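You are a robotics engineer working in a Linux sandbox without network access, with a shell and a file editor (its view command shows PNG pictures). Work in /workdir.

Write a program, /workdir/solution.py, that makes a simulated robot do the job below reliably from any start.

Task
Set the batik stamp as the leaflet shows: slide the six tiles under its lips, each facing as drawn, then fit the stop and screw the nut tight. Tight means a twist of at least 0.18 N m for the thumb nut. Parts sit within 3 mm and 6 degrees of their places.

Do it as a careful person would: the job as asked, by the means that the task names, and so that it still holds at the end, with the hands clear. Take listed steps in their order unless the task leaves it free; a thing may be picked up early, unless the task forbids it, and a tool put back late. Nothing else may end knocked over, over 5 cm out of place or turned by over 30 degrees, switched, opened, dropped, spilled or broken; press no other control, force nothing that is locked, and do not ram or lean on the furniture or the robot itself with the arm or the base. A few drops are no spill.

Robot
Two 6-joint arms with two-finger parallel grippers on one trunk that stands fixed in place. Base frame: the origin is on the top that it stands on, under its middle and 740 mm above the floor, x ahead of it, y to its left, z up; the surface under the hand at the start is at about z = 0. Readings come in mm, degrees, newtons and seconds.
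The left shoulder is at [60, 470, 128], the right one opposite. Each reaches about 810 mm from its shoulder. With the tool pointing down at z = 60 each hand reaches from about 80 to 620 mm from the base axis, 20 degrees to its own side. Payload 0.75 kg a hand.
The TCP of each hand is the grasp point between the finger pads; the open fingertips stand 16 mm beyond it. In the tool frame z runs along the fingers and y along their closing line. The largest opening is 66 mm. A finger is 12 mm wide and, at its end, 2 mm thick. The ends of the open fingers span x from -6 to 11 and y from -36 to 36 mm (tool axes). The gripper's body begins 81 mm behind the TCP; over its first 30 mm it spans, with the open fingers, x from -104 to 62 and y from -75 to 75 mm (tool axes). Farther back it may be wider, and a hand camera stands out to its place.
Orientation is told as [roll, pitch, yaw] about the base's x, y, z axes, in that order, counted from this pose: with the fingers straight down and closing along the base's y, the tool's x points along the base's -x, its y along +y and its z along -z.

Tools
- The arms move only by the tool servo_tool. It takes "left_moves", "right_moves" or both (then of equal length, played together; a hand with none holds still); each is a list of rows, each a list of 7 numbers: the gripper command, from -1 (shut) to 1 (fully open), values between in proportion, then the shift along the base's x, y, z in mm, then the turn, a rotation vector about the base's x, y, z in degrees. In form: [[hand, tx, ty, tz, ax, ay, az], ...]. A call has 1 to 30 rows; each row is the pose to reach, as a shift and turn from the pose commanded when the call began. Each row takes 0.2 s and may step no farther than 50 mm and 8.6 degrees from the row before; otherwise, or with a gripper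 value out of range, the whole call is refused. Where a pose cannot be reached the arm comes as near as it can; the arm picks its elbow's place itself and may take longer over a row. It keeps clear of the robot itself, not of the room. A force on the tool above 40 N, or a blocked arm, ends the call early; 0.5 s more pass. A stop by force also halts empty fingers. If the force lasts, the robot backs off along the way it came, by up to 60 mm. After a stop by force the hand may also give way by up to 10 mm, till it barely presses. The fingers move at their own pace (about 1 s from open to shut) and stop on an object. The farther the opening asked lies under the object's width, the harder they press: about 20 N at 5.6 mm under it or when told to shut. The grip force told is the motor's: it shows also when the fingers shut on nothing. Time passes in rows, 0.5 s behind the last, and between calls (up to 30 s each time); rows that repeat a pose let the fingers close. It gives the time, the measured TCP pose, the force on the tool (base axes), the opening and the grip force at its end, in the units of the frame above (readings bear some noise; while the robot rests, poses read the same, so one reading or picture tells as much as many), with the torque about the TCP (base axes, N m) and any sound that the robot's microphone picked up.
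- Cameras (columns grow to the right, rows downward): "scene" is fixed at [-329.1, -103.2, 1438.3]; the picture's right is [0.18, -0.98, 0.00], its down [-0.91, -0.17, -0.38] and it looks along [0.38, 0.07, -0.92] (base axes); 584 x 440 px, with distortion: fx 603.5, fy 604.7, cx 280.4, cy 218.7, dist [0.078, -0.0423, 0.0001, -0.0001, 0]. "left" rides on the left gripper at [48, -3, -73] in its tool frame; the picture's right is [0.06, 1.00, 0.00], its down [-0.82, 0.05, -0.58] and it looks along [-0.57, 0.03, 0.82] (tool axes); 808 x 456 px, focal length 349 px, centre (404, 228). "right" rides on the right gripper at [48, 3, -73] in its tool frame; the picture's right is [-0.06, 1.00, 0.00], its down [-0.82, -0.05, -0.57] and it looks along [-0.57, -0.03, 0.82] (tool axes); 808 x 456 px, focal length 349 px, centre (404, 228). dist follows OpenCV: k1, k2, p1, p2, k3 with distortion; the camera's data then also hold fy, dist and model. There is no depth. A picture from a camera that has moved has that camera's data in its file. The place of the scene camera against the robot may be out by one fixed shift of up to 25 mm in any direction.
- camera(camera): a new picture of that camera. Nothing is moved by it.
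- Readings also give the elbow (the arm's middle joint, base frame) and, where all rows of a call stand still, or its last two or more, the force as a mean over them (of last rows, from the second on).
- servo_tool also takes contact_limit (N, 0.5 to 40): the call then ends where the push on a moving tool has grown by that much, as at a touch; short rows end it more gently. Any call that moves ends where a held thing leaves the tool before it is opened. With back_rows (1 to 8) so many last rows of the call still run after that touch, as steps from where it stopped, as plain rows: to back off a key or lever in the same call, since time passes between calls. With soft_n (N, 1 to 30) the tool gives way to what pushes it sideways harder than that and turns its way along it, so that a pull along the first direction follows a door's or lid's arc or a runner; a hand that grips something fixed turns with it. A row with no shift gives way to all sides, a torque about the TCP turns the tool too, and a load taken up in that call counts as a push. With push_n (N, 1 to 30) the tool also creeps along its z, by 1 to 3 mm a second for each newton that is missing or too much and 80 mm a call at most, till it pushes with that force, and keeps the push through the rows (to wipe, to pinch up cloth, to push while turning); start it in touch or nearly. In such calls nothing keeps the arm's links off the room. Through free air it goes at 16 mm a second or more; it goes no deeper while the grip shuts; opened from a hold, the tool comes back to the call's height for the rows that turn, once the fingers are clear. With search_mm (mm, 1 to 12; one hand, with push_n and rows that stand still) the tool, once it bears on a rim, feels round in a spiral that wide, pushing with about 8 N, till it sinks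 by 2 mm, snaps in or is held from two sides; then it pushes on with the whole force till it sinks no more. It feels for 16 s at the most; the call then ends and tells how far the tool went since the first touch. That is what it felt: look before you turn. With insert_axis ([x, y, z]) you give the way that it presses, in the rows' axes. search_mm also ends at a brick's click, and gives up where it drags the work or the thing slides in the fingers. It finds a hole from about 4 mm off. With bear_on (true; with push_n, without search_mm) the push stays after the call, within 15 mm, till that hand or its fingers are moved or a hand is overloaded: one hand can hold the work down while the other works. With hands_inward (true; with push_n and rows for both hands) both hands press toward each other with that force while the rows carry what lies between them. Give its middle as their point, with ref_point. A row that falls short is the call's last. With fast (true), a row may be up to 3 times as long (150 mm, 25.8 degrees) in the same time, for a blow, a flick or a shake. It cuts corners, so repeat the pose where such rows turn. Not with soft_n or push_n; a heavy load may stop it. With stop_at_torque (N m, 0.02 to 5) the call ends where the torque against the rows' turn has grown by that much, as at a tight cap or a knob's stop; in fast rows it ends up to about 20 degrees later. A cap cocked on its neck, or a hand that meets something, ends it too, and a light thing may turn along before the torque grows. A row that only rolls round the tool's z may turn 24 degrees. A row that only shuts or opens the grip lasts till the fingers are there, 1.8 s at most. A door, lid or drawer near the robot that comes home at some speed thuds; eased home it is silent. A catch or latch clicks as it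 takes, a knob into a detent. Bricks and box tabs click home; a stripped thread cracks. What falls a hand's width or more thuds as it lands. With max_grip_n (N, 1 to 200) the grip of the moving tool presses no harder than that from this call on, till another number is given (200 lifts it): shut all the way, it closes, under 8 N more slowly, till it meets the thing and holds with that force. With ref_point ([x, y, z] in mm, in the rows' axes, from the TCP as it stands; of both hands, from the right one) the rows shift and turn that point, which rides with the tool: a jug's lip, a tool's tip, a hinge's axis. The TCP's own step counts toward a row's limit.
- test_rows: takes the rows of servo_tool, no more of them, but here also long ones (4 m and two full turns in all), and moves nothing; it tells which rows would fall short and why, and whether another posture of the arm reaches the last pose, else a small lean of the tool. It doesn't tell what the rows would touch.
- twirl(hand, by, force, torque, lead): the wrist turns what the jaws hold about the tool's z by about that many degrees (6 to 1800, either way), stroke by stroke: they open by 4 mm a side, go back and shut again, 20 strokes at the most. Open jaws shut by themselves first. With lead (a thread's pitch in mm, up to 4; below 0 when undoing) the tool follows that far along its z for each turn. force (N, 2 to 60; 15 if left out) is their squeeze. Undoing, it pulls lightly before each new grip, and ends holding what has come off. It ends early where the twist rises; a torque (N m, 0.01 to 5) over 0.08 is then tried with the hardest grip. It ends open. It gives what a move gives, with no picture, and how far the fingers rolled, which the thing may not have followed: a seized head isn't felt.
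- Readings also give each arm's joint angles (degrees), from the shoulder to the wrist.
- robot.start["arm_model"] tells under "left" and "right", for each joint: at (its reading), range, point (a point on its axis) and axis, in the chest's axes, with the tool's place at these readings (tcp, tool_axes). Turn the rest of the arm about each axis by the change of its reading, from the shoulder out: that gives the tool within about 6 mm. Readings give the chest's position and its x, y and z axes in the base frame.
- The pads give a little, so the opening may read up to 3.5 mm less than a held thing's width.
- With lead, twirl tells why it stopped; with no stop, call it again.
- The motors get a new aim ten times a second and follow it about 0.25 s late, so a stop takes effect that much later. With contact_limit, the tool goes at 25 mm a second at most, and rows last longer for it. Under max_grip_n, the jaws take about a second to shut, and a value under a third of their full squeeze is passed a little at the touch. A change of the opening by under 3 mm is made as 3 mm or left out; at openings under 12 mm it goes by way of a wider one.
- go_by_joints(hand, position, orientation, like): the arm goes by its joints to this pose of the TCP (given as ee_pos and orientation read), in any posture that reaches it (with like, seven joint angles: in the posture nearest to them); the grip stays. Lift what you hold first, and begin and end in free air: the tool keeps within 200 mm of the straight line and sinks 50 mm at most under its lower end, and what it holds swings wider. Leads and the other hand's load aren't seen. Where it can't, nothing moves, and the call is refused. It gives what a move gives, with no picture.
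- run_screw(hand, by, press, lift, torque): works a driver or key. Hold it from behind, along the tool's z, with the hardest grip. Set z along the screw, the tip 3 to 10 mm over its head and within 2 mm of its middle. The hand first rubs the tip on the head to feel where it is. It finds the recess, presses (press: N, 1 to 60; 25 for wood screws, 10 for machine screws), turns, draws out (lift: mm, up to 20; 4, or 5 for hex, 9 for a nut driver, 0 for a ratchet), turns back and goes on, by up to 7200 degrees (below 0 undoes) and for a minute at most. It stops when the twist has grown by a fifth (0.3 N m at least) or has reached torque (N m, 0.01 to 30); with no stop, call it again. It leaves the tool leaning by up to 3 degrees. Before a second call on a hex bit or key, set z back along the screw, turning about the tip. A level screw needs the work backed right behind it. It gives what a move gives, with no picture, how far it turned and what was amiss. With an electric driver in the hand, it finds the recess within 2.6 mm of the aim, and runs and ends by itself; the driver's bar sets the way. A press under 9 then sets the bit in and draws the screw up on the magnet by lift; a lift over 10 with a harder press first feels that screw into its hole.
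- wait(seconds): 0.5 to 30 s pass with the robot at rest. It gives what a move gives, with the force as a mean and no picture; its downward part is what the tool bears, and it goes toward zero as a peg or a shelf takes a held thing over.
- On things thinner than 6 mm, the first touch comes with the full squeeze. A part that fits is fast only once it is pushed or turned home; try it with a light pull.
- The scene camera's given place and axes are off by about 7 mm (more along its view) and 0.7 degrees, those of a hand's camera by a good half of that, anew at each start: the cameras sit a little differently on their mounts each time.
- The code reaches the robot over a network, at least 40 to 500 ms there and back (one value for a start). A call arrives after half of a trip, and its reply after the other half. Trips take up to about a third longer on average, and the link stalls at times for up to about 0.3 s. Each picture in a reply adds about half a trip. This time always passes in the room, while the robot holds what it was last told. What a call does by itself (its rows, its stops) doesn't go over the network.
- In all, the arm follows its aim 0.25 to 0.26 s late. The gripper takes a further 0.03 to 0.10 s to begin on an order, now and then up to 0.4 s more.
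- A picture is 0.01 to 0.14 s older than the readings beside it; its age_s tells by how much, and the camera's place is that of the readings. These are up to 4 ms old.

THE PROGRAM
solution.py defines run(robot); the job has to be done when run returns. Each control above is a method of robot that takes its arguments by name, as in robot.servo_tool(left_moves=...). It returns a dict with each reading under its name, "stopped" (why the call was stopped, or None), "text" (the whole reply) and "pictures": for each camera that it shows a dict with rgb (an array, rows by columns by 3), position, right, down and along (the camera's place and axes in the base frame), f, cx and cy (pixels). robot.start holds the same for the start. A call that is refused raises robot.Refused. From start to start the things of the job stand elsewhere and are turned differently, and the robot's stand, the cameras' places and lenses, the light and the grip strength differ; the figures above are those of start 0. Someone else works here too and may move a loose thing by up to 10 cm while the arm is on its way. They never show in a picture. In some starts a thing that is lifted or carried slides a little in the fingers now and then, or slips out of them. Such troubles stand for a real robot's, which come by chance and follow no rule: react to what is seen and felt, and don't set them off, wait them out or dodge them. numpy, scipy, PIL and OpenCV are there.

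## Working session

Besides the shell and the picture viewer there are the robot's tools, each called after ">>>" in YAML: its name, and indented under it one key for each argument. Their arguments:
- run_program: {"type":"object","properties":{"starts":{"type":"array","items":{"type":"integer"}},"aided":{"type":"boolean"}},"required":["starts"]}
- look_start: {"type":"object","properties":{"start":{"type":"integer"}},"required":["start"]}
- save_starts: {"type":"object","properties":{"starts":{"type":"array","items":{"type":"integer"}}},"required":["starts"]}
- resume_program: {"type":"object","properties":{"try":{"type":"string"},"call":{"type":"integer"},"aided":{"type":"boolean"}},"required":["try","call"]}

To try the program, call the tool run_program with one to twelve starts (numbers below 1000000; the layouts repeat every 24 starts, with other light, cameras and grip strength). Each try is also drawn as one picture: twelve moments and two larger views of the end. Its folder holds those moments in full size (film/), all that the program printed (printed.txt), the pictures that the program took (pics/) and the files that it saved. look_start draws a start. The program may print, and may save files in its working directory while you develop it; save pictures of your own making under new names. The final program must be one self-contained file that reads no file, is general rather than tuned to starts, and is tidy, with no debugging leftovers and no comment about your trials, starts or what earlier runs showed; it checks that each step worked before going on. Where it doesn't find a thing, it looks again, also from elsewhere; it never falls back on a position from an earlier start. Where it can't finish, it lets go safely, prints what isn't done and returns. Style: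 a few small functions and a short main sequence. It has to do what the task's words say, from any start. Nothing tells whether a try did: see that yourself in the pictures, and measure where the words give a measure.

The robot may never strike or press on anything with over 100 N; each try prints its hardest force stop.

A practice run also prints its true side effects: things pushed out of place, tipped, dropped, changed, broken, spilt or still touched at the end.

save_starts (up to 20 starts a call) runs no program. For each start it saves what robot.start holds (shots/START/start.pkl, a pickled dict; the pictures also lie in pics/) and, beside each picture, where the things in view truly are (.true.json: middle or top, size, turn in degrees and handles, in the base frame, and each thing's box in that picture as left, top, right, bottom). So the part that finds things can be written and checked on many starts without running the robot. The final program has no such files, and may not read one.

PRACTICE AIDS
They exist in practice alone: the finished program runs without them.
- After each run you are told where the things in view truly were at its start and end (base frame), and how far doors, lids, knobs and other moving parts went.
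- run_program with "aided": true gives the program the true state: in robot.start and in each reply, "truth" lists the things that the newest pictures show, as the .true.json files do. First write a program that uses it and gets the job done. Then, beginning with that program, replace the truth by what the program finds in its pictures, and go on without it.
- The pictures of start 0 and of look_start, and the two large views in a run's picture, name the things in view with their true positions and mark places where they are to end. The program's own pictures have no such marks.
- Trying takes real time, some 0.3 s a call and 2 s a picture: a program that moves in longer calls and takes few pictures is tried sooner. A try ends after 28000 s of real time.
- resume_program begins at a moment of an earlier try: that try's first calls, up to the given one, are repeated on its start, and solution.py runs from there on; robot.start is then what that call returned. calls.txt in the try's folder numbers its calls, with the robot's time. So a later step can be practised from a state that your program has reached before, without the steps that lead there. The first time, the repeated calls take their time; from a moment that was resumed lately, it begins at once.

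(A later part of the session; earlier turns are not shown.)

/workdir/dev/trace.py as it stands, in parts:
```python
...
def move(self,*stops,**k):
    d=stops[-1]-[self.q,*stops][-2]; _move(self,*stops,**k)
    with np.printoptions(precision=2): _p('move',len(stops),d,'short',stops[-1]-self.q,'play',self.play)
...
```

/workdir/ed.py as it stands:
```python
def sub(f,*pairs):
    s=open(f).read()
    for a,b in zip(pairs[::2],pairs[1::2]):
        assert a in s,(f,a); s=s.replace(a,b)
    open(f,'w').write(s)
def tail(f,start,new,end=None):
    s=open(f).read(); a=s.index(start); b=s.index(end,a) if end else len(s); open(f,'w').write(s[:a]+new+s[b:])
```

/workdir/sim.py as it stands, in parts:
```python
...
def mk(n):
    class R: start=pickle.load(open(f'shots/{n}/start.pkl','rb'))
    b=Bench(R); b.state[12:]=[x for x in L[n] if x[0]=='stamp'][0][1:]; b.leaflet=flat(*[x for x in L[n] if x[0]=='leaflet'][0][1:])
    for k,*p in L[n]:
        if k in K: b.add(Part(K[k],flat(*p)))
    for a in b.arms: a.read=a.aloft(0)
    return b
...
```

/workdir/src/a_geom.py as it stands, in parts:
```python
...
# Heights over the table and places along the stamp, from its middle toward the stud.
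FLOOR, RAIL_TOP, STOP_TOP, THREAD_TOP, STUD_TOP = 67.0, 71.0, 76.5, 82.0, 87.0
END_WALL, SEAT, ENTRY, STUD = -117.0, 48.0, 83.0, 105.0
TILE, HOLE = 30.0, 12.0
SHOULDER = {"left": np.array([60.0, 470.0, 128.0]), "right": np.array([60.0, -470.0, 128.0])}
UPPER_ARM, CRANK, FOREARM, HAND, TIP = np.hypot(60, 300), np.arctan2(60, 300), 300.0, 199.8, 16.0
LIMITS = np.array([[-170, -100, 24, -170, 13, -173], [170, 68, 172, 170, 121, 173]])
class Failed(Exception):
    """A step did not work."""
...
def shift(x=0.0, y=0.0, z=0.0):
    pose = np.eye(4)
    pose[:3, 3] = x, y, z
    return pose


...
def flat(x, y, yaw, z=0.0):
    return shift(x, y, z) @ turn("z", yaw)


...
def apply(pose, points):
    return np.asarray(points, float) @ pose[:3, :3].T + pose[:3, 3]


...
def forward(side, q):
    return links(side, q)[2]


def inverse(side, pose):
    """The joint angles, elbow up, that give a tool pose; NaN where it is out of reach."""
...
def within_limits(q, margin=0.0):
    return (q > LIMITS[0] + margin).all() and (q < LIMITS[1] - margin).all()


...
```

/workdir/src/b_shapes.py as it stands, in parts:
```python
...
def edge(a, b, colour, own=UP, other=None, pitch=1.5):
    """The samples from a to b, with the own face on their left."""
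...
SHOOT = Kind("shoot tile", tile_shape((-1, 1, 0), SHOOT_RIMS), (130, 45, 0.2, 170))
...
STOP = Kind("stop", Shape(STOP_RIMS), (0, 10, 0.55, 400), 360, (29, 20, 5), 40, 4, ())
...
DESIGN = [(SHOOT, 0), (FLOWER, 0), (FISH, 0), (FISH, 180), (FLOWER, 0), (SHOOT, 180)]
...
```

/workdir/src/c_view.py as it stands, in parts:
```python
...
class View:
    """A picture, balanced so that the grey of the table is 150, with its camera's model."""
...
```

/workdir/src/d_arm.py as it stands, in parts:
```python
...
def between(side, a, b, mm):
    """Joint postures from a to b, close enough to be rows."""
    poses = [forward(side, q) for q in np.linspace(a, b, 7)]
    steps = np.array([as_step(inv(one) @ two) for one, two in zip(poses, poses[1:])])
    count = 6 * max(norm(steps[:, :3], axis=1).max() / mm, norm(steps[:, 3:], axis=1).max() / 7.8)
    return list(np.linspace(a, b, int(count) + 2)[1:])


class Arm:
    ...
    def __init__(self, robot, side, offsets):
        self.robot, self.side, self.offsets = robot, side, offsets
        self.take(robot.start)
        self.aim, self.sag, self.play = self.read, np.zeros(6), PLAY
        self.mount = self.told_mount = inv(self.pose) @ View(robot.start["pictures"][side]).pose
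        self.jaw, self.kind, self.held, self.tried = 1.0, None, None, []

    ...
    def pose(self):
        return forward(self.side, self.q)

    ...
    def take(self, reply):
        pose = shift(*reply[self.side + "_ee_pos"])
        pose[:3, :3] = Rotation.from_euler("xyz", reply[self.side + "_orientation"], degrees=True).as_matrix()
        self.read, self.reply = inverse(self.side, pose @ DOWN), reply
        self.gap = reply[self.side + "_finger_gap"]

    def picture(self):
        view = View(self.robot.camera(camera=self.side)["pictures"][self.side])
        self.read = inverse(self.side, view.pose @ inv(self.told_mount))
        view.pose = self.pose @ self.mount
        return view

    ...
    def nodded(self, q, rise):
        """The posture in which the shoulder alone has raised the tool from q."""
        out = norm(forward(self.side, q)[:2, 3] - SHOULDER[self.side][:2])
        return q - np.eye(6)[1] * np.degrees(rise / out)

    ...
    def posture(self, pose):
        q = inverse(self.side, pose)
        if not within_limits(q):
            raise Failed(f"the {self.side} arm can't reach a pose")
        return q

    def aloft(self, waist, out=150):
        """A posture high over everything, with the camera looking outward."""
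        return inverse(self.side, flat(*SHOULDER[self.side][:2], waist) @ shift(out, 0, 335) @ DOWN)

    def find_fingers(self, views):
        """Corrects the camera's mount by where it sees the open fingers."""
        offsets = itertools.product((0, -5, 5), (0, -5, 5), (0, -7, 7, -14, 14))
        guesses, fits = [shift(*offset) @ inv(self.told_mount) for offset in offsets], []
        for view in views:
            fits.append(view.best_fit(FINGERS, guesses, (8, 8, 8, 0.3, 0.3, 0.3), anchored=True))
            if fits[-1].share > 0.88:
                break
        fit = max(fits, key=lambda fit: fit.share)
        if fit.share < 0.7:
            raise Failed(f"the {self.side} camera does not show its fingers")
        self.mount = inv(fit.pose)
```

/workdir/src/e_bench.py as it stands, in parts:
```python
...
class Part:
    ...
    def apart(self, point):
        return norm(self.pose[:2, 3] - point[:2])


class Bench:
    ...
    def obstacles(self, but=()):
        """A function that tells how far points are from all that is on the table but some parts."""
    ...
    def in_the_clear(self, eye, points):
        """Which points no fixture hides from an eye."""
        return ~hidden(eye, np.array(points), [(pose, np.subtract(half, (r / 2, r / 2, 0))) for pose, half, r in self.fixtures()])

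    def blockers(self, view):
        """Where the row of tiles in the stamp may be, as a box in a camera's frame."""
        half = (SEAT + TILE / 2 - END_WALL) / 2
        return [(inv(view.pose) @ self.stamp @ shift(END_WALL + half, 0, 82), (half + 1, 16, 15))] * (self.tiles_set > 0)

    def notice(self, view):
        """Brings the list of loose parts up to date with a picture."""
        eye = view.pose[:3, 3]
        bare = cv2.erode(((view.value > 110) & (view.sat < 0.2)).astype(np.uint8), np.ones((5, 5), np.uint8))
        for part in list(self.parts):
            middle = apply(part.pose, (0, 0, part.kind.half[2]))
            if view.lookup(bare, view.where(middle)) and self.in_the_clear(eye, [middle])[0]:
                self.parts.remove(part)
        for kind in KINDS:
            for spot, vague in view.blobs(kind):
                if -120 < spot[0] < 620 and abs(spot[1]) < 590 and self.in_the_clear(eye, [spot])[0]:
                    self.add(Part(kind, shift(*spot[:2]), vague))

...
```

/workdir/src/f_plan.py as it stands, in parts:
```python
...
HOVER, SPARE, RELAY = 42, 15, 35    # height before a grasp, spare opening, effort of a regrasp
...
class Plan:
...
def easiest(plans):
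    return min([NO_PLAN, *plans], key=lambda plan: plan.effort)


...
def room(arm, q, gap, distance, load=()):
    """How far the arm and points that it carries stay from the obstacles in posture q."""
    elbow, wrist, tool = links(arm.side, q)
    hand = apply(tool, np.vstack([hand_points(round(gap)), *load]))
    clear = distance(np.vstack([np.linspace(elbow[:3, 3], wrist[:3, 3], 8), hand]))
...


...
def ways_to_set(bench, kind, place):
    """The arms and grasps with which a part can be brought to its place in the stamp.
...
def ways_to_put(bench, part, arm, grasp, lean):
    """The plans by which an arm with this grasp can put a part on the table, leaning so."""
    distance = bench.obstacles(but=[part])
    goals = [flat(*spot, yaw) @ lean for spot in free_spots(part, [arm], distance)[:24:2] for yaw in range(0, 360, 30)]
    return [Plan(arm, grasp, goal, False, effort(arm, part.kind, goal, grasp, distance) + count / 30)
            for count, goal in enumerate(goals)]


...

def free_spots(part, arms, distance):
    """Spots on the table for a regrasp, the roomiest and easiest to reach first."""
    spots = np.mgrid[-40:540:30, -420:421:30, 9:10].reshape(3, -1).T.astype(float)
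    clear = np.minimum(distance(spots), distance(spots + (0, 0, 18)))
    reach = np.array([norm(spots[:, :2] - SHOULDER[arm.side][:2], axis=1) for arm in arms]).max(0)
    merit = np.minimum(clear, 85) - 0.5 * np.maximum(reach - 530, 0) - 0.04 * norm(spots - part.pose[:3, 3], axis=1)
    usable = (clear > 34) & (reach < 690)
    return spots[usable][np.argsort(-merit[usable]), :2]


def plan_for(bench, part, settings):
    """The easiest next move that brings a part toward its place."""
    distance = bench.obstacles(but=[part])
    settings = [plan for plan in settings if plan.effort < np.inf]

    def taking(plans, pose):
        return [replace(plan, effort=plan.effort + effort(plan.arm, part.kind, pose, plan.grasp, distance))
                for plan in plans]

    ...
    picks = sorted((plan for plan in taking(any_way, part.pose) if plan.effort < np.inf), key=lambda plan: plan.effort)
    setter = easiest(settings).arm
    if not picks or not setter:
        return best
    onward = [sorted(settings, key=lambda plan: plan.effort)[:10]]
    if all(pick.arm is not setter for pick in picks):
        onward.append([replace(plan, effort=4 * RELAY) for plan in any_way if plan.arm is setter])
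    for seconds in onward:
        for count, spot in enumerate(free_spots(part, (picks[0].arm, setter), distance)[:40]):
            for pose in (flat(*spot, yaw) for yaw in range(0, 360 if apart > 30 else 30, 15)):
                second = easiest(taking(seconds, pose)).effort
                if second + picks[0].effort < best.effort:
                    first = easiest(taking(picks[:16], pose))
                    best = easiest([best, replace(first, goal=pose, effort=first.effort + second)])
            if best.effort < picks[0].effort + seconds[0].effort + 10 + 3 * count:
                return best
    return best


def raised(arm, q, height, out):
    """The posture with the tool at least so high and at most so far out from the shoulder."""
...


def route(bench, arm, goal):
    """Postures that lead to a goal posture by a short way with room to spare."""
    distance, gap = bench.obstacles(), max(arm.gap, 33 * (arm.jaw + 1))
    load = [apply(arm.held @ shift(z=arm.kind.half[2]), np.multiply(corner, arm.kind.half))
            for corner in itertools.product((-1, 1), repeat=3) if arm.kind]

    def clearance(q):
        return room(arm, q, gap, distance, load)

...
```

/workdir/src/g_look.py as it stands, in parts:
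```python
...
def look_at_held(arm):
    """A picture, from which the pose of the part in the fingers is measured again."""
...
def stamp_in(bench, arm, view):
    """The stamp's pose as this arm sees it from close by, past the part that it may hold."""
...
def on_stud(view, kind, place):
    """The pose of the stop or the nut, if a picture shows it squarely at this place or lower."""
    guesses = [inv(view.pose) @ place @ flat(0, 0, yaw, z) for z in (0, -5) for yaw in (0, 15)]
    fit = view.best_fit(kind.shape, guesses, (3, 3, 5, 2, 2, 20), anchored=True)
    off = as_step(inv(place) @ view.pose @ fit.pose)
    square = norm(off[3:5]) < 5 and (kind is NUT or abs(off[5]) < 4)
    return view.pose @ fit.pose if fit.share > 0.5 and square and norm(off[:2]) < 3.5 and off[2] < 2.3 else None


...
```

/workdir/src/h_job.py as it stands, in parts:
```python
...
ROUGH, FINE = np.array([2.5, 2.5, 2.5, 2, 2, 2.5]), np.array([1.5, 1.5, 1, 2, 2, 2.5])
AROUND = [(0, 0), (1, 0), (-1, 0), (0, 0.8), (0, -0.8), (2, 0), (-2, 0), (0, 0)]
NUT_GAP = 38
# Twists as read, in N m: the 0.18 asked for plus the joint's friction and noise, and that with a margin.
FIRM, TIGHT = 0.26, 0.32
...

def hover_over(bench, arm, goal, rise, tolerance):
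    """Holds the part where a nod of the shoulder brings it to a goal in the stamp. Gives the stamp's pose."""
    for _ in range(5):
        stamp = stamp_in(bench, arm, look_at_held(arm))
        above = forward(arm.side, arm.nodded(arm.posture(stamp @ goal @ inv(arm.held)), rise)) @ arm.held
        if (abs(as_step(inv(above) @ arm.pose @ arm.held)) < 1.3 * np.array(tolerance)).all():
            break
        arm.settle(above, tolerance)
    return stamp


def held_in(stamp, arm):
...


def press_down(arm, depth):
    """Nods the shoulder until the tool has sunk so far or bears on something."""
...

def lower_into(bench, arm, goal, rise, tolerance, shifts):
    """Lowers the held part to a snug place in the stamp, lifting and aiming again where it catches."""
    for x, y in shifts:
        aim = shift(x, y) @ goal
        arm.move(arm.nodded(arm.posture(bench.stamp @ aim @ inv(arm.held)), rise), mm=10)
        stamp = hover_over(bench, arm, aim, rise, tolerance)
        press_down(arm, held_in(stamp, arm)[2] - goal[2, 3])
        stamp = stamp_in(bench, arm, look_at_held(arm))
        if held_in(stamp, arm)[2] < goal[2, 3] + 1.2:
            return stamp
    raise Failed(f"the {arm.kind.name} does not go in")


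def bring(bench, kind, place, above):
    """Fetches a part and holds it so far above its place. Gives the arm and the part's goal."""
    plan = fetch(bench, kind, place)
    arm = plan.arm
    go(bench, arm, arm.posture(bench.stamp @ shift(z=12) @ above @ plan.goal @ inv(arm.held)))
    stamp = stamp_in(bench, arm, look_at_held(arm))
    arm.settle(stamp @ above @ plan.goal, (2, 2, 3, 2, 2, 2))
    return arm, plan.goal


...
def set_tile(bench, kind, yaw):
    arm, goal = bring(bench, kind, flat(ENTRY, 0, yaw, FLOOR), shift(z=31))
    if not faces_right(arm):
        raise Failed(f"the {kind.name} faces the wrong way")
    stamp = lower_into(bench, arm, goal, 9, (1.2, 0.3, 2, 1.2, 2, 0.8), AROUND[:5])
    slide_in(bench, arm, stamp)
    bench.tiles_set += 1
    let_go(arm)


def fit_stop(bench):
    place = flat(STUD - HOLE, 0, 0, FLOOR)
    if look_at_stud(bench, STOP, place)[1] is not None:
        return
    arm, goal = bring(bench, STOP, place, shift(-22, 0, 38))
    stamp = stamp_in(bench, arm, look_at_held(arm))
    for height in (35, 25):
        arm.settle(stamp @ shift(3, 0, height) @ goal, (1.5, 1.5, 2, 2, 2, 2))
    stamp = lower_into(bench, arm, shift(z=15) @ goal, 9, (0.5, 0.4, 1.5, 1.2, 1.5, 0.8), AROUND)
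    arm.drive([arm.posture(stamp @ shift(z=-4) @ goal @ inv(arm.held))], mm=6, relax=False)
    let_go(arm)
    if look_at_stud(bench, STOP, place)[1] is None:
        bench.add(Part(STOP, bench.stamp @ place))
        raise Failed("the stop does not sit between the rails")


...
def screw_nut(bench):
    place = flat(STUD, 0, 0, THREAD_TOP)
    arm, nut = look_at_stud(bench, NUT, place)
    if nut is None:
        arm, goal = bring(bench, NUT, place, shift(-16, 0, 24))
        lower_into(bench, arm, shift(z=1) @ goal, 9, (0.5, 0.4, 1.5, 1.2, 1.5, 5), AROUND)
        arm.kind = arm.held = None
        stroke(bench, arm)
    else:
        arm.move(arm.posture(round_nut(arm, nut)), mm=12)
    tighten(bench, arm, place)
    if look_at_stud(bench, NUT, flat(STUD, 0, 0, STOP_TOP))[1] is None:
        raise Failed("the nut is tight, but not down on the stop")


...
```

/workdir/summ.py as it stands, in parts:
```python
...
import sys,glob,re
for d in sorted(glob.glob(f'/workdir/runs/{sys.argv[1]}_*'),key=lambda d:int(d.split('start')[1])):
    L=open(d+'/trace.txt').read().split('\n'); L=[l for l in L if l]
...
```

```bash
cd /workdir && cp -r src old/src_025 && cat > /tmp/e3.py <<'E'
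import sys; sys.path.insert(0,'/workdir')
from ed import *
tail('src/f_plan.py','def route(','''def hazard(point):
    """How bad it is to lose a part here: the worse, the higher it is and the nearer to the table's edge."""
    inside = min(*(point[:2] - TABLE[0]), *(TABLE[1] - point[:2]))
    return point[2] / 60 + 40 * np.exp(-max(inside, 0) / (10 + 0.4 * max(point[2], 0)))


def route(bench, arm, goal):
    """Postures that lead to a goal posture by a short way with room to spare, and with a load by a low one."""
    distance, gap = bench.obstacles(), max(arm.gap, 33 * (arm.jaw + 1))
    load = [apply(arm.held @ shift(z=arm.kind.half[2]), np.multiply(corner, arm.kind.half))
            for corner in itertools.product((-1, 1), repeat=3) if arm.kind]

    def clearance(q):
        return room(arm, q, gap, distance, load)

    def upward(q):
        vias = [raised(arm, q, *how) for how in ((0, 999), (105, 999), (105, 330), (150, 540), (230, 470), (335, 300))]
        return [via for via in vias if within_limits(via)] + [np.r_[arm.aloft(q[0], 250)[:5], q[5]]]

    def ways_out(q):
        """Ways up from a posture; from a tight spot also such that begin with a step aside."""
        steps = [flat(0, 0, yaw) @ flat(55, 0, -yaw, 20) for yaw in range(0, 360, 45) if load or clearance(q) < 15]
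        asides = filter(within_limits, (inverse(arm.side, step @ forward(arm.side, q)) for step in steps))
        asides = sorted(asides, key=lambda aside: -clearance(aside) - 2 * clearance((aside + q) / 2))[:1]
        return [[via] for via in upward(q)] + [[aside, via] for aside in asides for via in upward(aside)]

    def legs(stops):
        return [q for a, b in zip([arm.q, *stops], stops) for q in between(arm.side, a, b, 22)]

    best, least = None, np.inf
    options = [[*up, *down[::-1], goal] for up, down in itertools.product(ways_out(arm.q), ways_out(goal))]
    for stops, path in sorted(((stops, legs(stops)) for stops in options), key=lambda pair: len(pair[1])):
        cost = len(path) + sum(hazard(apply(forward(arm.side, q), load[0])) for q in path if load)
        for count, q in enumerate(path):
            if cost < least:
                clear = clearance(q)
                cost += max(0, 24 - clear) ** 2 / 40 if clear > 1 else 100 if count < 2 else np.inf
        if cost < least:
            best, least = stops, cost
    if not best:
        raise Failed(f"no free way for the {arm.side} arm")
    return [b for a, b in zip([arm.q, *best], best) if abs(b - a).max() > 0.01] or [goal]
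''')
sub('src/a_geom.py','''TILE, HOLE = 30.0, 12.0
''','''TILE, HOLE = 30.0, 12.0
TABLE = np.array([[-100, -590], [620, 590]])    # the corners of the robot's work area
''')
sub('src/e_bench.py','if -120 < spot[0] < 620 and abs(spot[1]) < 590 and','if (TABLE[0] - 20 < spot[:2]).all() and (spot[:2] < TABLE[1]).all() and')
E
python /tmp/e3.py; time OMP_NUM_THREADS=1 python sim2.py
```

```text
247 mean len,zmax,risk,clear,time [  15.85  112.86    0.23   28.43    0.75] z>160 3 z>200 3 clear<10 4 min 2.372281049815058
(2, 'sh', 45) [ 307.00   10.68   22.49    1.28]
(2, 'sh', 52) [ 307.17   10.40   33.44    1.58]
(12, 'st', 34) [ 315.00    1.94    8.82    1.04]
(16, 'nu', 14) [ 145.00    0.83   12.75    0.68]
(13, 'st', 25) [ 130.00    0.82   27.99    0.87]
(7, 'sh', 29) [ 130.56    0.75   31.57    0.90]
(4, 'sh', 22) [ 122.00    0.71   27.12    0.80]
(21, 'sh', 28) [ 142.76    0.66   29.96    0.85]
real	1m56.111s
user	3m36.299s
sys	0m0.300s
```

```bash
cd /workdir && cat > t20.py <<'E'
from sim import *
b=mk(2); kind=SHOOT; st=ways_to_set(b,kind,flat(ENTRY,0,0,FLOOR))
part=min([p for p in b.parts if p.kind is kind],key=lambda p:p.apart(SHOULDER[easiest(st).arm.side]))
for _ in range(2):
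    p=plan_for(b,part,st); a=p.arm; a.gap=kind.width
    a.read=a.posture(shift(z=HOVER)@part.pose@p.grasp); b.parts.remove(part); a.kind,a.held,a.jaw=kind,inv(p.grasp),-1
    goal=a.posture(shift(z=HOVER if not p.final else 43)@(b.stamp if p.final else np.eye(4))@p.goal@p.grasp)
    print(a.side,a.q,goal); d=b.obstacles()
    load=[apply(a.held @ shift(z=a.kind.half[2]), np.multiply(c, a.kind.half)) for c in itertools.product((-1, 1), repeat=3)]
    for q in between(a.side,a.q,goal,22): print((forward(a.side,q)@a.held)[:3,3],round(room(a,q,30,d,load),1))
    for q in route(b,a,goal): print('via',q,(forward(a.side,q)@a.held)[:3,3])
    b.parts.append(part); a.kind=a.held=None; part.pose=p.goal
E
OMP_NUM_THREADS=1 python t20.py
```

```text
left [-50.97  48.85  48.49  -2.08  50.71   3.89] [-123.45    9.40  115.66   36.59   62.55 -112.96]
[457.37 -63.05  40.88] 22.6
[435.73 -69.08  39.85] 15.2
[414.11 -74.11  38.91] 8.9
[392.57 -78.16  38.05] 4.6
[371.17 -81.23  37.27] 2.7
[349.95 -83.34  36.57] -1.4
[328.95 -84.52  35.95] -4.0
[308.24 -84.80  35.41] -4.8
[287.85 -84.19  34.93] -8.1
[267.82 -82.73  34.53] -13.4
[248.19 -80.44  34.19] -20.0
[229.01 -77.36  33.92] -27.5
[210.31 -73.53  33.72] -36.6
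[192.11 -68.97  33.58] -45.0
[174.46 -63.73  33.49] -45.0
[157.39 -57.84  33.47] -35.5
[140.90 -51.35  33.50] -17.6
[125.05 -44.30  33.59] -0.1
[109.83 -36.73  33.73] 0.0
[ 95.27 -28.67  33.92] 0.0
[ 81.39 -20.19  34.17] -13.0
[ 68.20 -11.31  34.46] -24.9
[55.70 -2.08 34.79] -32.8
[ 43.91   7.44  35.18] -34.7
[ 32.83  17.23  35.61] -30.3
[ 22.45  27.23  36.08] -20.9
[ 12.79  37.40  36.59] -8.5
[  3.83  47.70  37.14] 0.0
[-4.43 58.09 37.73] 0.0
[-12.00  68.52  38.35] 0.0
[-18.89  78.95  39.02] 3.3
[-25.12  89.36  39.71] 12.5
[-30.70  99.69  40.45] 20.0
[-35.66 109.92  41.21] 29.7
[-40.00 120.00  42.00] 41.2
via [-50.97 -17.30  87.32   0.00 109.98   3.89] [ 210.03  286.35  307.17]
via [-127.03  -10.87   87.27   33.03  105.21  -88.60] [-22.05 180.49 304.57]
via [-123.45    9.40  115.66   36.59   62.55 -112.96] [-40.00 120.00  42.00]
left [-105.83    7.73  111.70    0.00   60.57 -165.83] [-44.03  12.88  90.47  -0.00  76.65  45.97]
[-23.06 112.50  45.07] 20.2
[ -5.54 105.96  48.17] 11.9
[  12.50  100.39   51.28] 0.0
[ 31.01  95.84  54.42] 0.0
[ 49.94  92.32  57.57] 0.0
[ 69.23  89.85  60.74] 0.0
[ 88.84  88.46  63.93] -1.2
[ 108.70   88.16   67.13] -15.5
[ 128.75   88.96   70.35] -19.9
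[ 148.92   90.86   73.59] -14.7
[ 169.16   93.87   76.84] -3.7
[ 189.38   97.99   80.10] 0.0
[ 209.54  103.21   83.38] 0.0
[ 229.56  109.52   86.67] 0.0
[ 249.37  116.92   89.97] 0.0
[ 268.90  125.39   93.29] 5.4
[ 288.08  134.90   96.61] 23.3
[ 306.85  145.45   99.94] 26.0
[ 325.14  157.00  103.29] 29.3
[ 342.88  169.53  106.64] 24.8
[ 360.00  183.00  110.00] 29.3
via [-105.83   -8.00   78.26    0.00  109.75 -165.83] [-23.33 178.78 307.00]
via [-44.03  -8.00  78.26  -0.00 109.75  45.97] [ 275.70  264.49  307.00]
via [-44.03  12.88  90.47  -0.00  76.65  45.97] [ 360.00  183.00  110.00]
```

```bash
cd /workdir && cat > /tmp/e4.py <<'E'
import sys; sys.path.insert(0,'/workdir')
from ed import *
tail('src/f_plan.py','def free_spots(','''def hazard(point):
    """How bad it is to lose a part here: the worse, the higher it is and the nearer to the table's edge."""
    inside = min(*(point[:2] - TABLE[0]), *(TABLE[1] - point[:2]))
    return point[2] / 60 + 40 * np.exp(-max(inside, 0) / (10 + 0.4 * max(point[2], 0)))


def free_spots(bench, part, arms, distance):
    """Spots on the table for a regrasp, the roomiest, safest and easiest to reach first."""
    spots = np.mgrid[-40:540:30, -420:421:30, 9:10].reshape(3, -1).T.astype(float)
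    clear = np.minimum(distance(spots), distance(spots + (0, 0, 18)))
    reach = np.array([norm(spots[:, :2] - SHOULDER[arm.side][:2], axis=1) for arm in arms]).max(0)
    merit = np.minimum(clear, 85) - 0.5 * np.maximum(reach - 530, 0) - 0.04 * norm(spots - part.pose[:3, 3], axis=1)
    overhead = spots + (0, 0, 130)
    merit -= [3 * hazard(point) for point in overhead]
    merit += sum(50 * bench.in_the_clear(apply(end, (0, 0, 140)), overhead) for end in (part.pose, bench.stamp))
    usable = (clear > 34) & (reach < 690)
    return spots[usable][np.argsort(-merit[usable]), :2]


''','def plan_for(')
s=open('src/f_plan.py').read(); a=s.rindex('def hazard('); b=s.index('def route('); open('src/f_plan.py','w').write(s[:a]+s[b:])
sub('src/f_plan.py','free_spots(part, [arm], distance)[:24:2] for yaw','free_spots(bench, part, [arm], distance)[:24:2]\n             for yaw','free_spots(part, (picks','free_spots(bench, part, (picks',
'''                second = easiest(taking(seconds, pose)).effort
''','''                second = easiest(taking(seconds, pose)).effort + count / 2
''',
'cost += max(0, 24 - clear) ** 2 / 40 if','cost += max(0, 24 - clear) ** 2 / 40 + max(0, 12 - clear) ** 2 if',
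'else 100 if count < 2','else 200 if count < 2')
E
python /tmp/e4.py; time OMP_NUM_THREADS=1 python sim2.py
```

```text
247 mean len,zmax,risk,clear,time [  15.74  111.68    0.14   28.66    0.77] z>160 1 z>200 1 clear<10 3 min 8.989371783563092
(12, 'st', 37) [ 315.00    2.24   28.15    1.18]
(16, 'nu', 14) [ 145.00    0.83   12.75    0.73]
(13, 'st', 25) [ 130.00    0.82   27.99    0.85]
(6, 'st', 19) [ 128.03    0.77   16.76    0.75]
(7, 'sh', 29) [ 130.56    0.75   31.57    1.00]
(4, 'sh', 22) [ 122.00    0.71   27.12    0.87]
(21, 'sh', 28) [ 142.76    0.66   29.96    0.83]
(2, 'fl', 13) [ 74.57   0.59  25.82   0.85]
real	1m49.221s
user	3m32.998s
sys	0m0.333s
```

```bash
cd /workdir && cat > /tmp/e5.py <<'E'
import sys; sys.path.insert(0,'/workdir')
from ed import *
sub('src/d_arm.py','self.mount = self.told_mount = inv','self.mount = inv',
'''        view = View(self.robot.camera(camera=self.side)["pictures"][self.side])
        self.read = inverse(self.side, view.pose @ inv(self.told_mount))
''','''        """A picture at rest, placed by the arm's readings and its calibration."""
        self.take(self.robot.wait(seconds=0.5))
        view = View(self.robot.camera(camera=self.side)["pictures"][self.side])
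''','inv(self.told_mount) for offset','inv(self.mount) for offset')
tail('src/e_bench.py','    def blockers(','''    def blockers(self, view):
        """Where the row of tiles and after it the stop may be, as boxes in a camera's frame."""
        half = (SEAT + TILE / 2 - END_WALL) / 2
        boxes = [(shift(END_WALL + half, 0, 82), (half + 1, 16, 15))] * (self.tiles_set > 0)
        boxes += [(shift(STUD - HOLE, 0, FLOOR + 5), STOP.half)] * (self.tiles_set == len(DESIGN))
        return [(inv(view.pose) @ self.stamp @ pose, half) for pose, half in boxes]

''','    def notice(')
sub('src/g_look.py','norm(off[:2]) < 3.5','norm(off[:2]) < 6')
sub('src/a_geom.py','76.5, 82.0, 87.0','76.5, 81.5, 87.0')
tail('src/h_job.py','def lower_into(','''def lower_into(bench, arm, goal, tolerance):
    """Lowers the held part to a snug place in the stamp, lifting and aiming again where it catches."""
    for x, y in AROUND:
        aim = shift(x, y) @ goal
        arm.move(arm.nodded(arm.posture(bench.stamp @ aim @ inv(arm.held)), NOD), mm=10)
        stamp = hover_over(bench, arm, aim, tolerance)
        for _ in range(3):
            press_down(arm, held_in(stamp, arm)[2] - goal[2, 3])
            stamp = stamp_in(bench, arm, look_at_held(arm))
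            if held_in(stamp, arm)[2] < goal[2, 3] + 1.2:
                return stamp
            if arm.bearing_down:
                break
    raise Failed(f"the {arm.kind.name} does not go in")


''','def bring(')
sub('src/h_job.py','def hover_over(bench, arm, goal, rise, tolerance)','def hover_over(bench, arm, goal, tolerance)',
'inv(arm.held)), rise)) @ arm.held','inv(arm.held)), NOD)) @ arm.held',
'goal, 9, (1.2, 0.3, 2, 1.2, 2, 0.8), AROUND[:5])','goal, (1.2, 0.3, 2, 1.2, 2, 0.8))',
'goal, 9, (0.5, 0.4, 1.5, 1.2, 1.5, 0.8), AROUND)','goal, (0.5, 0.4, 1.5, 1.2, 1.5, 0.8))',
'''        lower_into(bench, arm, shift(z=1) @ goal, 9, (0.5, 0.4, 1.5, 1.2, 1.5, 5), AROUND)
''','''        lower_into(bench, arm, goal, (0.5, 0.4, 1.5, 1.2, 1.5, 5))
        press_down(arm, 2)
''',
'''AROUND = [(0, 0), (1, 0), (-1, 0), (0, 0.8), (0, -0.8), (2, 0), (-2, 0), (0, 0)]
NUT_GAP = 38
''','''AROUND = [(0, 0), (0, 0), (1, 0), (-1, 0), (0, 0.8), (0, -0.8), (2, 0), (-2, 0)]
NOD, NUT_GAP = 10, 38    # the height from which a part is lowered into its place, the opening round the nut
''')
E
python /tmp/e5.py; grep -n told_mount src/* lib.py sim*.py dev/trace.py; python build.py dev/trace.py
```

```text
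(no output)
```

>>> run_program:
  starts: [120,121,122,123,124,125,126,127,128,129,130,131]

```text
start 120: the program ran to its end; ended at 1820 s after 1135 calls; force stops 0; side effects: none; picture: runs/028_start120/film.png
truly, at the start (base frame, mm): shoot tile middle [65.0, 247.0, 15.0], turned -8.0 degrees; flower tile middle [240.0, 226.0, 15.0], turned -4.0 degrees; fish tile middle [290.0, 484.0, 15.0], turned 5.0 degrees; fish tile middle [128.0, -95.0, 15.0], turned 3.0 degrees; flower tile middle [203.0, 298.0, 15.0], turned 169.0 degrees; shoot tile middle [107.0, 317.0, 15.0], turned -168.0 degrees; end stop middle [359.0, -185.0, 5.0], turned -108.0 degrees; thumb nut middle [274.0, 50.0, 7.0], turned -84.0 degrees; leaflet middle [423.0, 192.0, 133.0], turned -84.0 degrees; stamp back middle [140.0, 100.0, 49.0], turned -90.0 degrees
truly, at the end (base frame, mm): shoot tile middle [80.0, 278.0, 15.0], turned 6.0 degrees; flower tile middle [140.0, 142.0, 81.0], turned -91.0 degrees; fish tile middle [140.0, 82.0, 81.0], turned 89.0 degrees; fish tile middle [140.0, 112.0, 81.0], turned -91.0 degrees; flower tile middle [140.0, 52.0, 81.0], turned 89.0 degrees; shoot tile middle [140.0, 172.0, 81.0], turned -91.0 degrees; end stop middle [359.0, -185.0, 5.0], turned -108.0 degrees; thumb nut middle [274.0, 50.0, 7.0], turned -84.0 degrees; leaflet middle [423.0, 192.0, 133.0], turned -84.0 degrees; stamp back middle [140.0, 100.0, 49.0], turned -90.0 degrees
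Trouble in set_tile: the left arm did not get there (stopped in row 6 (left hand): the held thing left the tool; the commanded pose is now the measured one)
Trouble in set_tile: the left arm did not get there (stopped in row 9 (left hand): the held thing left the tool; the commanded pose is now the measured one)
Trouble in set_tile: no shoot tile was found
Trouble in set_tile: no shoot tile was found
Trouble in set_tile: no shoot tile was found
Trouble in set_tile: no shoot tile was found
Trouble in set_tile: no shoot tile was found
Trouble in set_tile: no shoot tile was found
Trouble in set_tile: no shoot tile was found
Trouble in set_tile: no shoot tile was found
Not done: tile 6 (shoot tile), the stop, the nut

start 121: the program ran to its end; ended at 890 s after 503 calls; force stops 0; side effects: none; picture: runs/028_start121/film.png
truly, at the start (base frame, mm): shoot tile middle [235.0, -65.0, 15.0], turned -3.0 degrees; flower tile middle [44.0, -175.0, 15.0], turned 35.0 degrees; fish tile middle [205.0, 114.0, 15.0], turned 74.0 degrees; fish tile middle [240.0, -172.0, 15.0], turned -93.0 degrees; flower tile middle [183.0, 264.0, 15.0], turned -146.0 degrees; shoot tile middle [339.0, 185.0, 15.0], turned -48.0 degrees; end stop middle [354.0, -401.0, 5.0], turned -134.0 degrees; thumb nut middle [259.0, -338.0, 7.0], turned 62.0 degrees; leaflet middle [400.0, -100.0, 133.0], turned -92.0 degrees; stamp back middle [140.0, -100.0, 49.0], turned -90.0 degrees
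truly, at the end (base frame, mm): shoot tile middle [140.0, 2.0, 81.0], turned -90.0 degrees; flower tile middle [140.0, -28.0, 81.0], turned 90.0 degrees; fish tile middle [140.0, -88.0, 81.0], turned 90.0 degrees; fish tile middle [140.0, -58.0, 81.0], turned -90.0 degrees; flower tile middle [140.0, -118.0, 81.0], turned -90.0 degrees; shoot tile middle [140.0, -148.0, 81.0], turned 90.0 degrees; end stop middle [140.0, -193.0, 71.0], turned -90.0 degrees; thumb nut middle [140.0, -205.0, 82.0], turned 80.0 degrees; stamp back middle [140.0, -100.0, 49.0], turned -90.0 degrees; leaflet middle [400.0, -100.0, 133.0], turned -92.0 degrees

start 122: the program ran to its end; ended at 1089 s after 564 calls; force stops 0; side effects: none; picture: runs/028_start122/film.png
truly, at the start (base frame, mm): shoot tile middle [479.0, -56.0, 15.0], turned -144.0 degrees; flower tile middle [477.0, 297.0, 15.0], turned 166.0 degrees; fish tile middle [356.0, -127.0, 15.0], turned -157.0 degrees; fish tile middle [202.0, 369.0, 15.0], turned 108.0 degrees; flower tile middle [550.0, -190.0, 15.0], turned -121.0 degrees; shoot tile middle [516.0, -122.0, 15.0], turned -128.0 degrees; end stop middle [477.0, 175.0, 5.0], turned -20.0 degrees; thumb nut middle [352.0, 457.0, 7.0], turned 87.0 degrees; stamp back middle [360.0, 100.0, 49.0], turned 90.0 degrees; leaflet middle [174.0, 6.0, 133.0], turned 86.0 degrees
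truly, at the end (base frame, mm): shoot tile middle [360.0, -2.0, 81.0], turned 90.0 degrees; flower tile middle [359.0, 28.0, 81.0], turned 90.0 degrees; fish tile middle [359.0, 89.0, 81.0], turned -90.0 degrees; fish tile middle [360.0, 58.0, 81.0], turned 90.0 degrees; flower tile middle [359.0, 119.0, 81.0], turned -90.0 degrees; shoot tile middle [359.0, 149.0, 81.0], turned -90.0 degrees; end stop middle [359.0, 194.0, 71.0], turned 90.0 degrees; thumb nut middle [360.0, 205.0, 82.0], turned -15.0 degrees

start 123: the program ran to its end; ended at 929 s after 520 calls; force stops 0; side effects: none; picture: runs/028_start123/film.png
truly, at the start (base frame, mm): shoot tile middle [225.0, 336.0, 15.0], turned 15.0 degrees; flower tile middle [279.0, -211.0, 15.0], turned 9.0 degrees; fish tile middle [53.0, 162.0, 15.0], turned 156.0 degrees; fish tile middle [104.0, -112.0, 15.0], turned 42.0 degrees; flower tile middle [98.0, 270.0, 15.0], turned 20.0 degrees; shoot tile middle [221.0, 209.0, 15.0], turned 169.0 degrees; end stop middle [257.0, 39.0, 5.0], turned -62.0 degrees; thumb nut middle [188.0, -98.0, 7.0], turned -30.0 degrees; leaflet middle [421.0, 112.0, 133.0], turned -94.0 degrees; stamp back middle [140.0, 100.0, 49.0], turned -90.0 degrees
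truly, at the end (base frame, mm): shoot tile middle [140.0, 52.0, 81.0], turned 90.0 degrees; flower tile middle [139.0, 172.0, 81.0], turned 90.0 degrees; fish tile middle [139.0, 112.0, 81.0], turned 90.0 degrees; fish tile middle [139.0, 142.0, 81.0], turned -90.0 degrees; flower tile middle [140.0, 82.0, 81.0], turned 90.0 degrees; shoot tile middle [140.0, 202.0, 81.0], turned -90.0 degrees; end stop middle [139.0, 7.0, 71.0], turned -90.0 degrees; thumb nut middle [140.0, -5.0, 82.0], turned -8.0 degrees; stamp back middle [140.0, 100.0, 49.0], turned -90.0 degrees; leaflet middle [421.0, 112.0, 133.0], turned -94.0 degrees

start 124: the program ran to its end; ended at 1044 s after 662 calls; force stops 0; side effects: none; picture: runs/028_start124/film.png
truly, at the start (base frame, mm): shoot tile middle [260.0, -259.0, 15.0], turned -124.0 degrees; flower tile middle [262.0, 193.0, 15.0], turned -84.0 degrees; fish tile middle [288.0, -402.0, 15.0], turned 28.0 degrees; fish tile middle [-2.0, 268.0, 15.0], turned 51.0 degrees; flower tile middle [121.0, -227.0, 15.0], turned -66.0 degrees; shoot tile middle [-19.0, -163.0, 15.0], turned -1.0 degrees; end stop middle [9.0, 139.0, 5.0], turned -30.0 degrees; thumb nut middle [201.0, 340.0, 7.0], turned -146.0 degrees; stamp back middle [110.0, -50.0, 49.0], turned 90.0 degrees
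truly, at the end (base frame, mm): shoot tile middle [110.0, -2.0, 81.0], turned -90.0 degrees; flower tile middle [110.0, -122.0, 81.0], turned -90.0 degrees; fish tile middle [110.0, -62.0, 81.0], turned -90.0 degrees; fish tile middle [110.0, -92.0, 81.0], turned 90.0 degrees; flower tile middle [110.0, -32.0, 81.0], turned -90.0 degrees; shoot tile middle [109.0, -152.0, 81.0], turned 90.0 degrees; end stop middle [110.0, 43.0, 71.0], turned 89.0 degrees; thumb nut middle [110.0, 55.0, 82.0], turned 145.0 degrees
Trouble in screw_nut: the nut does not go in

start 125: the program ran to its end; ended at 968 s after 511 calls; force stops 0; side effects: none; picture: runs/028_start125/film.png
truly, at the start (base frame, mm): shoot tile middle [133.0, 163.0, 15.0], turned 64.0 degrees; flower tile middle [10.0, -146.0, 15.0], turned -166.0 degrees; fish tile middle [287.0, -103.0, 15.0], turned -51.0 degrees; fish tile middle [285.0, -230.0, 15.0], turned 160.0 degrees; flower tile middle [96.0, 103.0, 15.0], turned 60.0 degrees; shoot tile middle [-34.0, 152.0, 15.0], turned 157.0 degrees; end stop middle [32.0, -320.0, 5.0], turned 68.0 degrees; thumb nut middle [68.0, -160.0, 7.0], turned 23.0 degrees; leaflet middle [444.0, -149.0, 133.0], turned -85.0 degrees; stamp back middle [140.0, -100.0, 49.0], turned -90.0 degrees
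truly, at the end (base frame, mm): shoot tile middle [141.0, 2.0, 81.0], turned -90.0 degrees; flower tile middle [140.0, -28.0, 81.0], turned -90.0 degrees; fish tile middle [140.0, -88.0, 81.0], turned 90.0 degrees; fish tile middle [141.0, -58.0, 81.0], turned -90.0 degrees; flower tile middle [140.0, -118.0, 81.0], turned 90.0 degrees; shoot tile middle [140.0, -148.0, 81.0], turned 90.0 degrees; end stop middle [141.0, -192.0, 71.0], turned -90.0 degrees; thumb nut middle [140.0, -205.0, 82.0], turned 109.0 degrees; stamp back middle [140.0, -100.0, 49.0], turned -90.0 degrees; leaflet middle [444.0, -149.0, 133.0], turned -85.0 degrees

start 126: the program ran to its end; ended at 992 s after 530 calls; force stops 0; side effects: none; picture: runs/028_start126/film.png
truly, at the start (base frame, mm): shoot tile middle [213.0, -3.0, 15.0], turned -35.0 degrees; flower tile middle [192.0, -403.0, 15.0], turned 66.0 degrees; fish tile middle [109.0, 119.0, 15.0], turned -104.0 degrees; fish tile middle [108.0, -307.0, 15.0], turned 44.0 degrees; flower tile middle [193.0, 143.0, 15.0], turned -109.0 degrees; shoot tile middle [230.0, 223.0, 15.0], turned 7.0 degrees; end stop middle [23.0, -317.0, 5.0], turned 159.0 degrees; thumb nut middle [80.0, -215.0, 7.0], turned -55.0 degrees; leaflet middle [426.0, -133.0, 133.0], turned -91.0 degrees; stamp back middle [140.0, -50.0, 49.0], turned -90.0 degrees
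truly, at the end (base frame, mm): shoot tile middle [140.0, 52.0, 81.0], turned -90.0 degrees; flower tile middle [140.0, 22.0, 81.0], turned 90.0 degrees; fish tile middle [140.0, -38.0, 81.0], turned 90.0 degrees; fish tile middle [140.0, -8.0, 81.0], turned -90.0 degrees; flower tile middle [140.0, -68.0, 81.0], turned -90.0 degrees; shoot tile middle [140.0, -98.0, 81.0], turned 90.0 degrees; end stop middle [139.0, -143.0, 71.0], turned -90.0 degrees; thumb nut middle [140.0, -155.0, 82.0], turned -39.0 degrees; leaflet middle [426.0, -133.0, 133.0], turned -91.0 degrees

start 127: the program ran to its end; ended at 840 s after 473 calls; force stops 0; side effects: none; picture: runs/028_start127/film.png
truly, at the start (base frame, mm): shoot tile middle [244.0, 337.0, 15.0], turned 104.0 degrees; flower tile middle [265.0, -231.0, 15.0], turned -159.0 degrees; fish tile middle [216.0, 77.0, 15.0], turned 156.0 degrees; fish tile middle [49.0, -180.0, 15.0], turned -72.0 degrees; flower tile middle [18.0, 241.0, 15.0], turned 126.0 degrees; shoot tile middle [-19.0, 178.0, 15.0], turned 154.0 degrees; end stop middle [156.0, -350.0, 5.0], turned 148.0 degrees; thumb nut middle [131.0, -190.0, 7.0], turned 88.0 degrees; leaflet middle [427.0, 56.0, 133.0], turned -87.0 degrees; stamp back middle [140.0, 0.0, 49.0], turned -90.0 degrees
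truly, at the end (base frame, mm): shoot tile middle [141.0, -48.0, 81.0], turned 90.0 degrees; flower tile middle [140.0, 72.0, 81.0], turned -90.0 degrees; fish tile middle [140.0, 12.0, 81.0], turned 90.0 degrees; fish tile middle [140.0, 42.0, 81.0], turned -90.0 degrees; flower tile middle [141.0, -18.0, 81.0], turned 90.0 degrees; shoot tile middle [140.0, 102.0, 81.0], turned -90.0 degrees; end stop middle [140.0, -93.0, 71.0], turned -90.0 degrees; thumb nut middle [140.0, -105.0, 82.0], turned 81.0 degrees

start 128: the program ran to its end; ended at 833 s after 505 calls; force stops 0; side effects: none; picture: runs/028_start128/film.png
truly, at the start (base frame, mm): shoot tile middle [274.0, 132.0, 15.0], turned -89.0 degrees; flower tile middle [22.0, -306.0, 15.0], turned -167.0 degrees; fish tile middle [11.0, 235.0, 15.0], turned -58.0 degrees; fish tile middle [150.0, -115.0, 15.0], turned -118.0 degrees; flower tile middle [109.0, 297.0, 15.0], turned 74.0 degrees; shoot tile middle [192.0, 271.0, 15.0], turned -76.0 degrees; end stop middle [141.0, -225.0, 5.0], turned -125.0 degrees; thumb nut middle [240.0, -80.0, 7.0], turned -133.0 degrees; leaflet middle [446.0, 104.0, 133.0], turned -82.0 degrees; stamp back middle [140.0, 100.0, 49.0], turned -90.0 degrees
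truly, at the end (base frame, mm): shoot tile middle [140.0, 202.0, 81.0], turned -90.0 degrees; flower tile middle [140.0, 172.0, 81.0], turned -90.0 degrees; fish tile middle [139.0, 112.0, 81.0], turned 90.0 degrees; fish tile middle [140.0, 142.0, 81.0], turned -90.0 degrees; flower tile middle [140.0, 82.0, 81.0], turned 90.0 degrees; shoot tile middle [140.0, 51.0, 81.0], turned 90.0 degrees; end stop middle [139.0, 6.0, 71.0], turned -90.0 degrees; thumb nut middle [140.0, -5.0, 82.0], turned -130.0 degrees; stamp back middle [140.0, 100.0, 49.0], turned -90.0 degrees

start 129: the program ran to its end; ended at 1007 s after 545 calls; force stops 0; side effects: none; picture: runs/028_start129/film.png
truly, at the start (base frame, mm): shoot tile middle [99.0, 271.0, 15.0], turned 29.0 degrees; flower tile middle [220.0, -143.0, 15.0], turned -104.0 degrees; fish tile middle [99.0, 144.0, 15.0], turned -156.0 degrees; fish tile middle [248.0, -300.0, 15.0], turned -44.0 degrees; flower tile middle [259.0, 47.0, 15.0], turned -68.0 degrees; shoot tile middle [30.0, 174.0, 15.0], turned -142.0 degrees; end stop middle [233.0, -69.0, 5.0], turned -84.0 degrees; thumb nut middle [86.0, -294.0, 7.0], turned -20.0 degrees; leaflet middle [419.0, -54.0, 133.0], turned -95.0 degrees; stamp back middle [140.0, -100.0, 49.0], turned -90.0 degrees
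truly, at the end (base frame, mm): shoot tile middle [140.0, -148.0, 81.0], turned 90.0 degrees; flower tile middle [140.0, -28.0, 81.0], turned -90.0 degrees; fish tile middle [140.0, -88.0, 81.0], turned 90.0 degrees; fish tile middle [140.0, -58.0, 81.0], turned -90.0 degrees; flower tile middle [140.0, -118.0, 81.0], turned -90.0 degrees; shoot tile middle [140.0, 2.0, 81.0], turned -90.0 degrees; end stop middle [139.0, -193.0, 71.0], turned -90.0 degrees; thumb nut middle [140.0, -205.0, 82.0], turned -11.0 degrees; stamp back middle [140.0, -100.0, 49.0], turned -90.0 degrees

start 130: the program ran to its end; ended at 948 s after 514 calls; force stops 0; side effects: none; picture: runs/028_start130/film.png
truly, at the start (base frame, mm): shoot tile middle [151.0, 212.0, 15.0], turned -138.0 degrees; flower tile middle [218.0, -257.0, 15.0], turned 116.0 degrees; fish tile middle [217.0, -9.0, 15.0], turned 63.0 degrees; fish tile middle [233.0, -180.0, 15.0], turned 8.0 degrees; flower tile middle [138.0, 303.0, 15.0], turned 1.0 degrees; shoot tile middle [223.0, 118.0, 15.0], turned -85.0 degrees; end stop middle [410.0, -379.0, 5.0], turned -175.0 degrees; thumb nut middle [46.0, -302.0, 7.0], turned -44.0 degrees; leaflet middle [441.0, -79.0, 133.0], turned -81.0 degrees; stamp back middle [140.0, -100.0, 49.0], turned -90.0 degrees
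truly, at the end (base frame, mm): shoot tile middle [140.0, -148.0, 81.0], turned 90.0 degrees; flower tile middle [140.0, -28.0, 81.0], turned 90.0 degrees; fish tile middle [140.0, -88.0, 81.0], turned 90.0 degrees; fish tile middle [140.0, -58.0, 81.0], turned -90.0 degrees; flower tile middle [140.0, -118.0, 81.0], turned 90.0 degrees; shoot tile middle [140.0, 2.0, 81.0], turned -90.0 degrees; end stop middle [139.0, -193.0, 71.0], turned -91.0 degrees; thumb nut middle [140.0, -205.0, 82.0], turned -30.0 degrees; stamp back middle [140.0, -100.0, 49.0], turned -90.0 degrees

start 131: the program ran to its end; ended at 1103 s after 681 calls; force stops 0; side effects: none; picture: runs/028_start131/film.png
truly, at the start (base frame, mm): shoot tile middle [224.0, -74.0, 15.0], turned 108.0 degrees; flower tile middle [200.0, -327.0, 15.0], turned -64.0 degrees; fish tile middle [178.0, 324.0, 15.0], turned -13.0 degrees; fish tile middle [195.0, -249.0, 15.0], turned 4.0 degrees; flower tile middle [130.0, 172.0, 15.0], turned 58.0 degrees; shoot tile middle [254.0, 142.0, 15.0], turned 4.0 degrees; end stop middle [276.0, -225.0, 5.0], turned 95.0 degrees; thumb nut middle [-7.0, -315.0, 7.0], turned 24.0 degrees; leaflet middle [413.0, 24.0, 133.0], turned -91.0 degrees; stamp back middle [140.0, 0.0, 49.0], turned -90.0 degrees
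truly, at the end (base frame, mm): shoot tile middle [140.0, 102.0, 81.0], turned -90.0 degrees; flower tile middle [140.0, 72.0, 81.0], turned -90.0 degrees; fish tile middle [139.0, 12.0, 81.0], turned 90.0 degrees; fish tile middle [140.0, 42.0, 81.0], turned -90.0 degrees; flower tile middle [139.0, -18.0, 81.0], turned 90.0 degrees; shoot tile middle [139.0, -48.0, 81.0], turned 90.0 degrees; end stop middle [139.0, -94.0, 71.0], turned -90.0 degrees; thumb nut middle [140.0, -105.0, 82.0], turned -54.0 degrees
```

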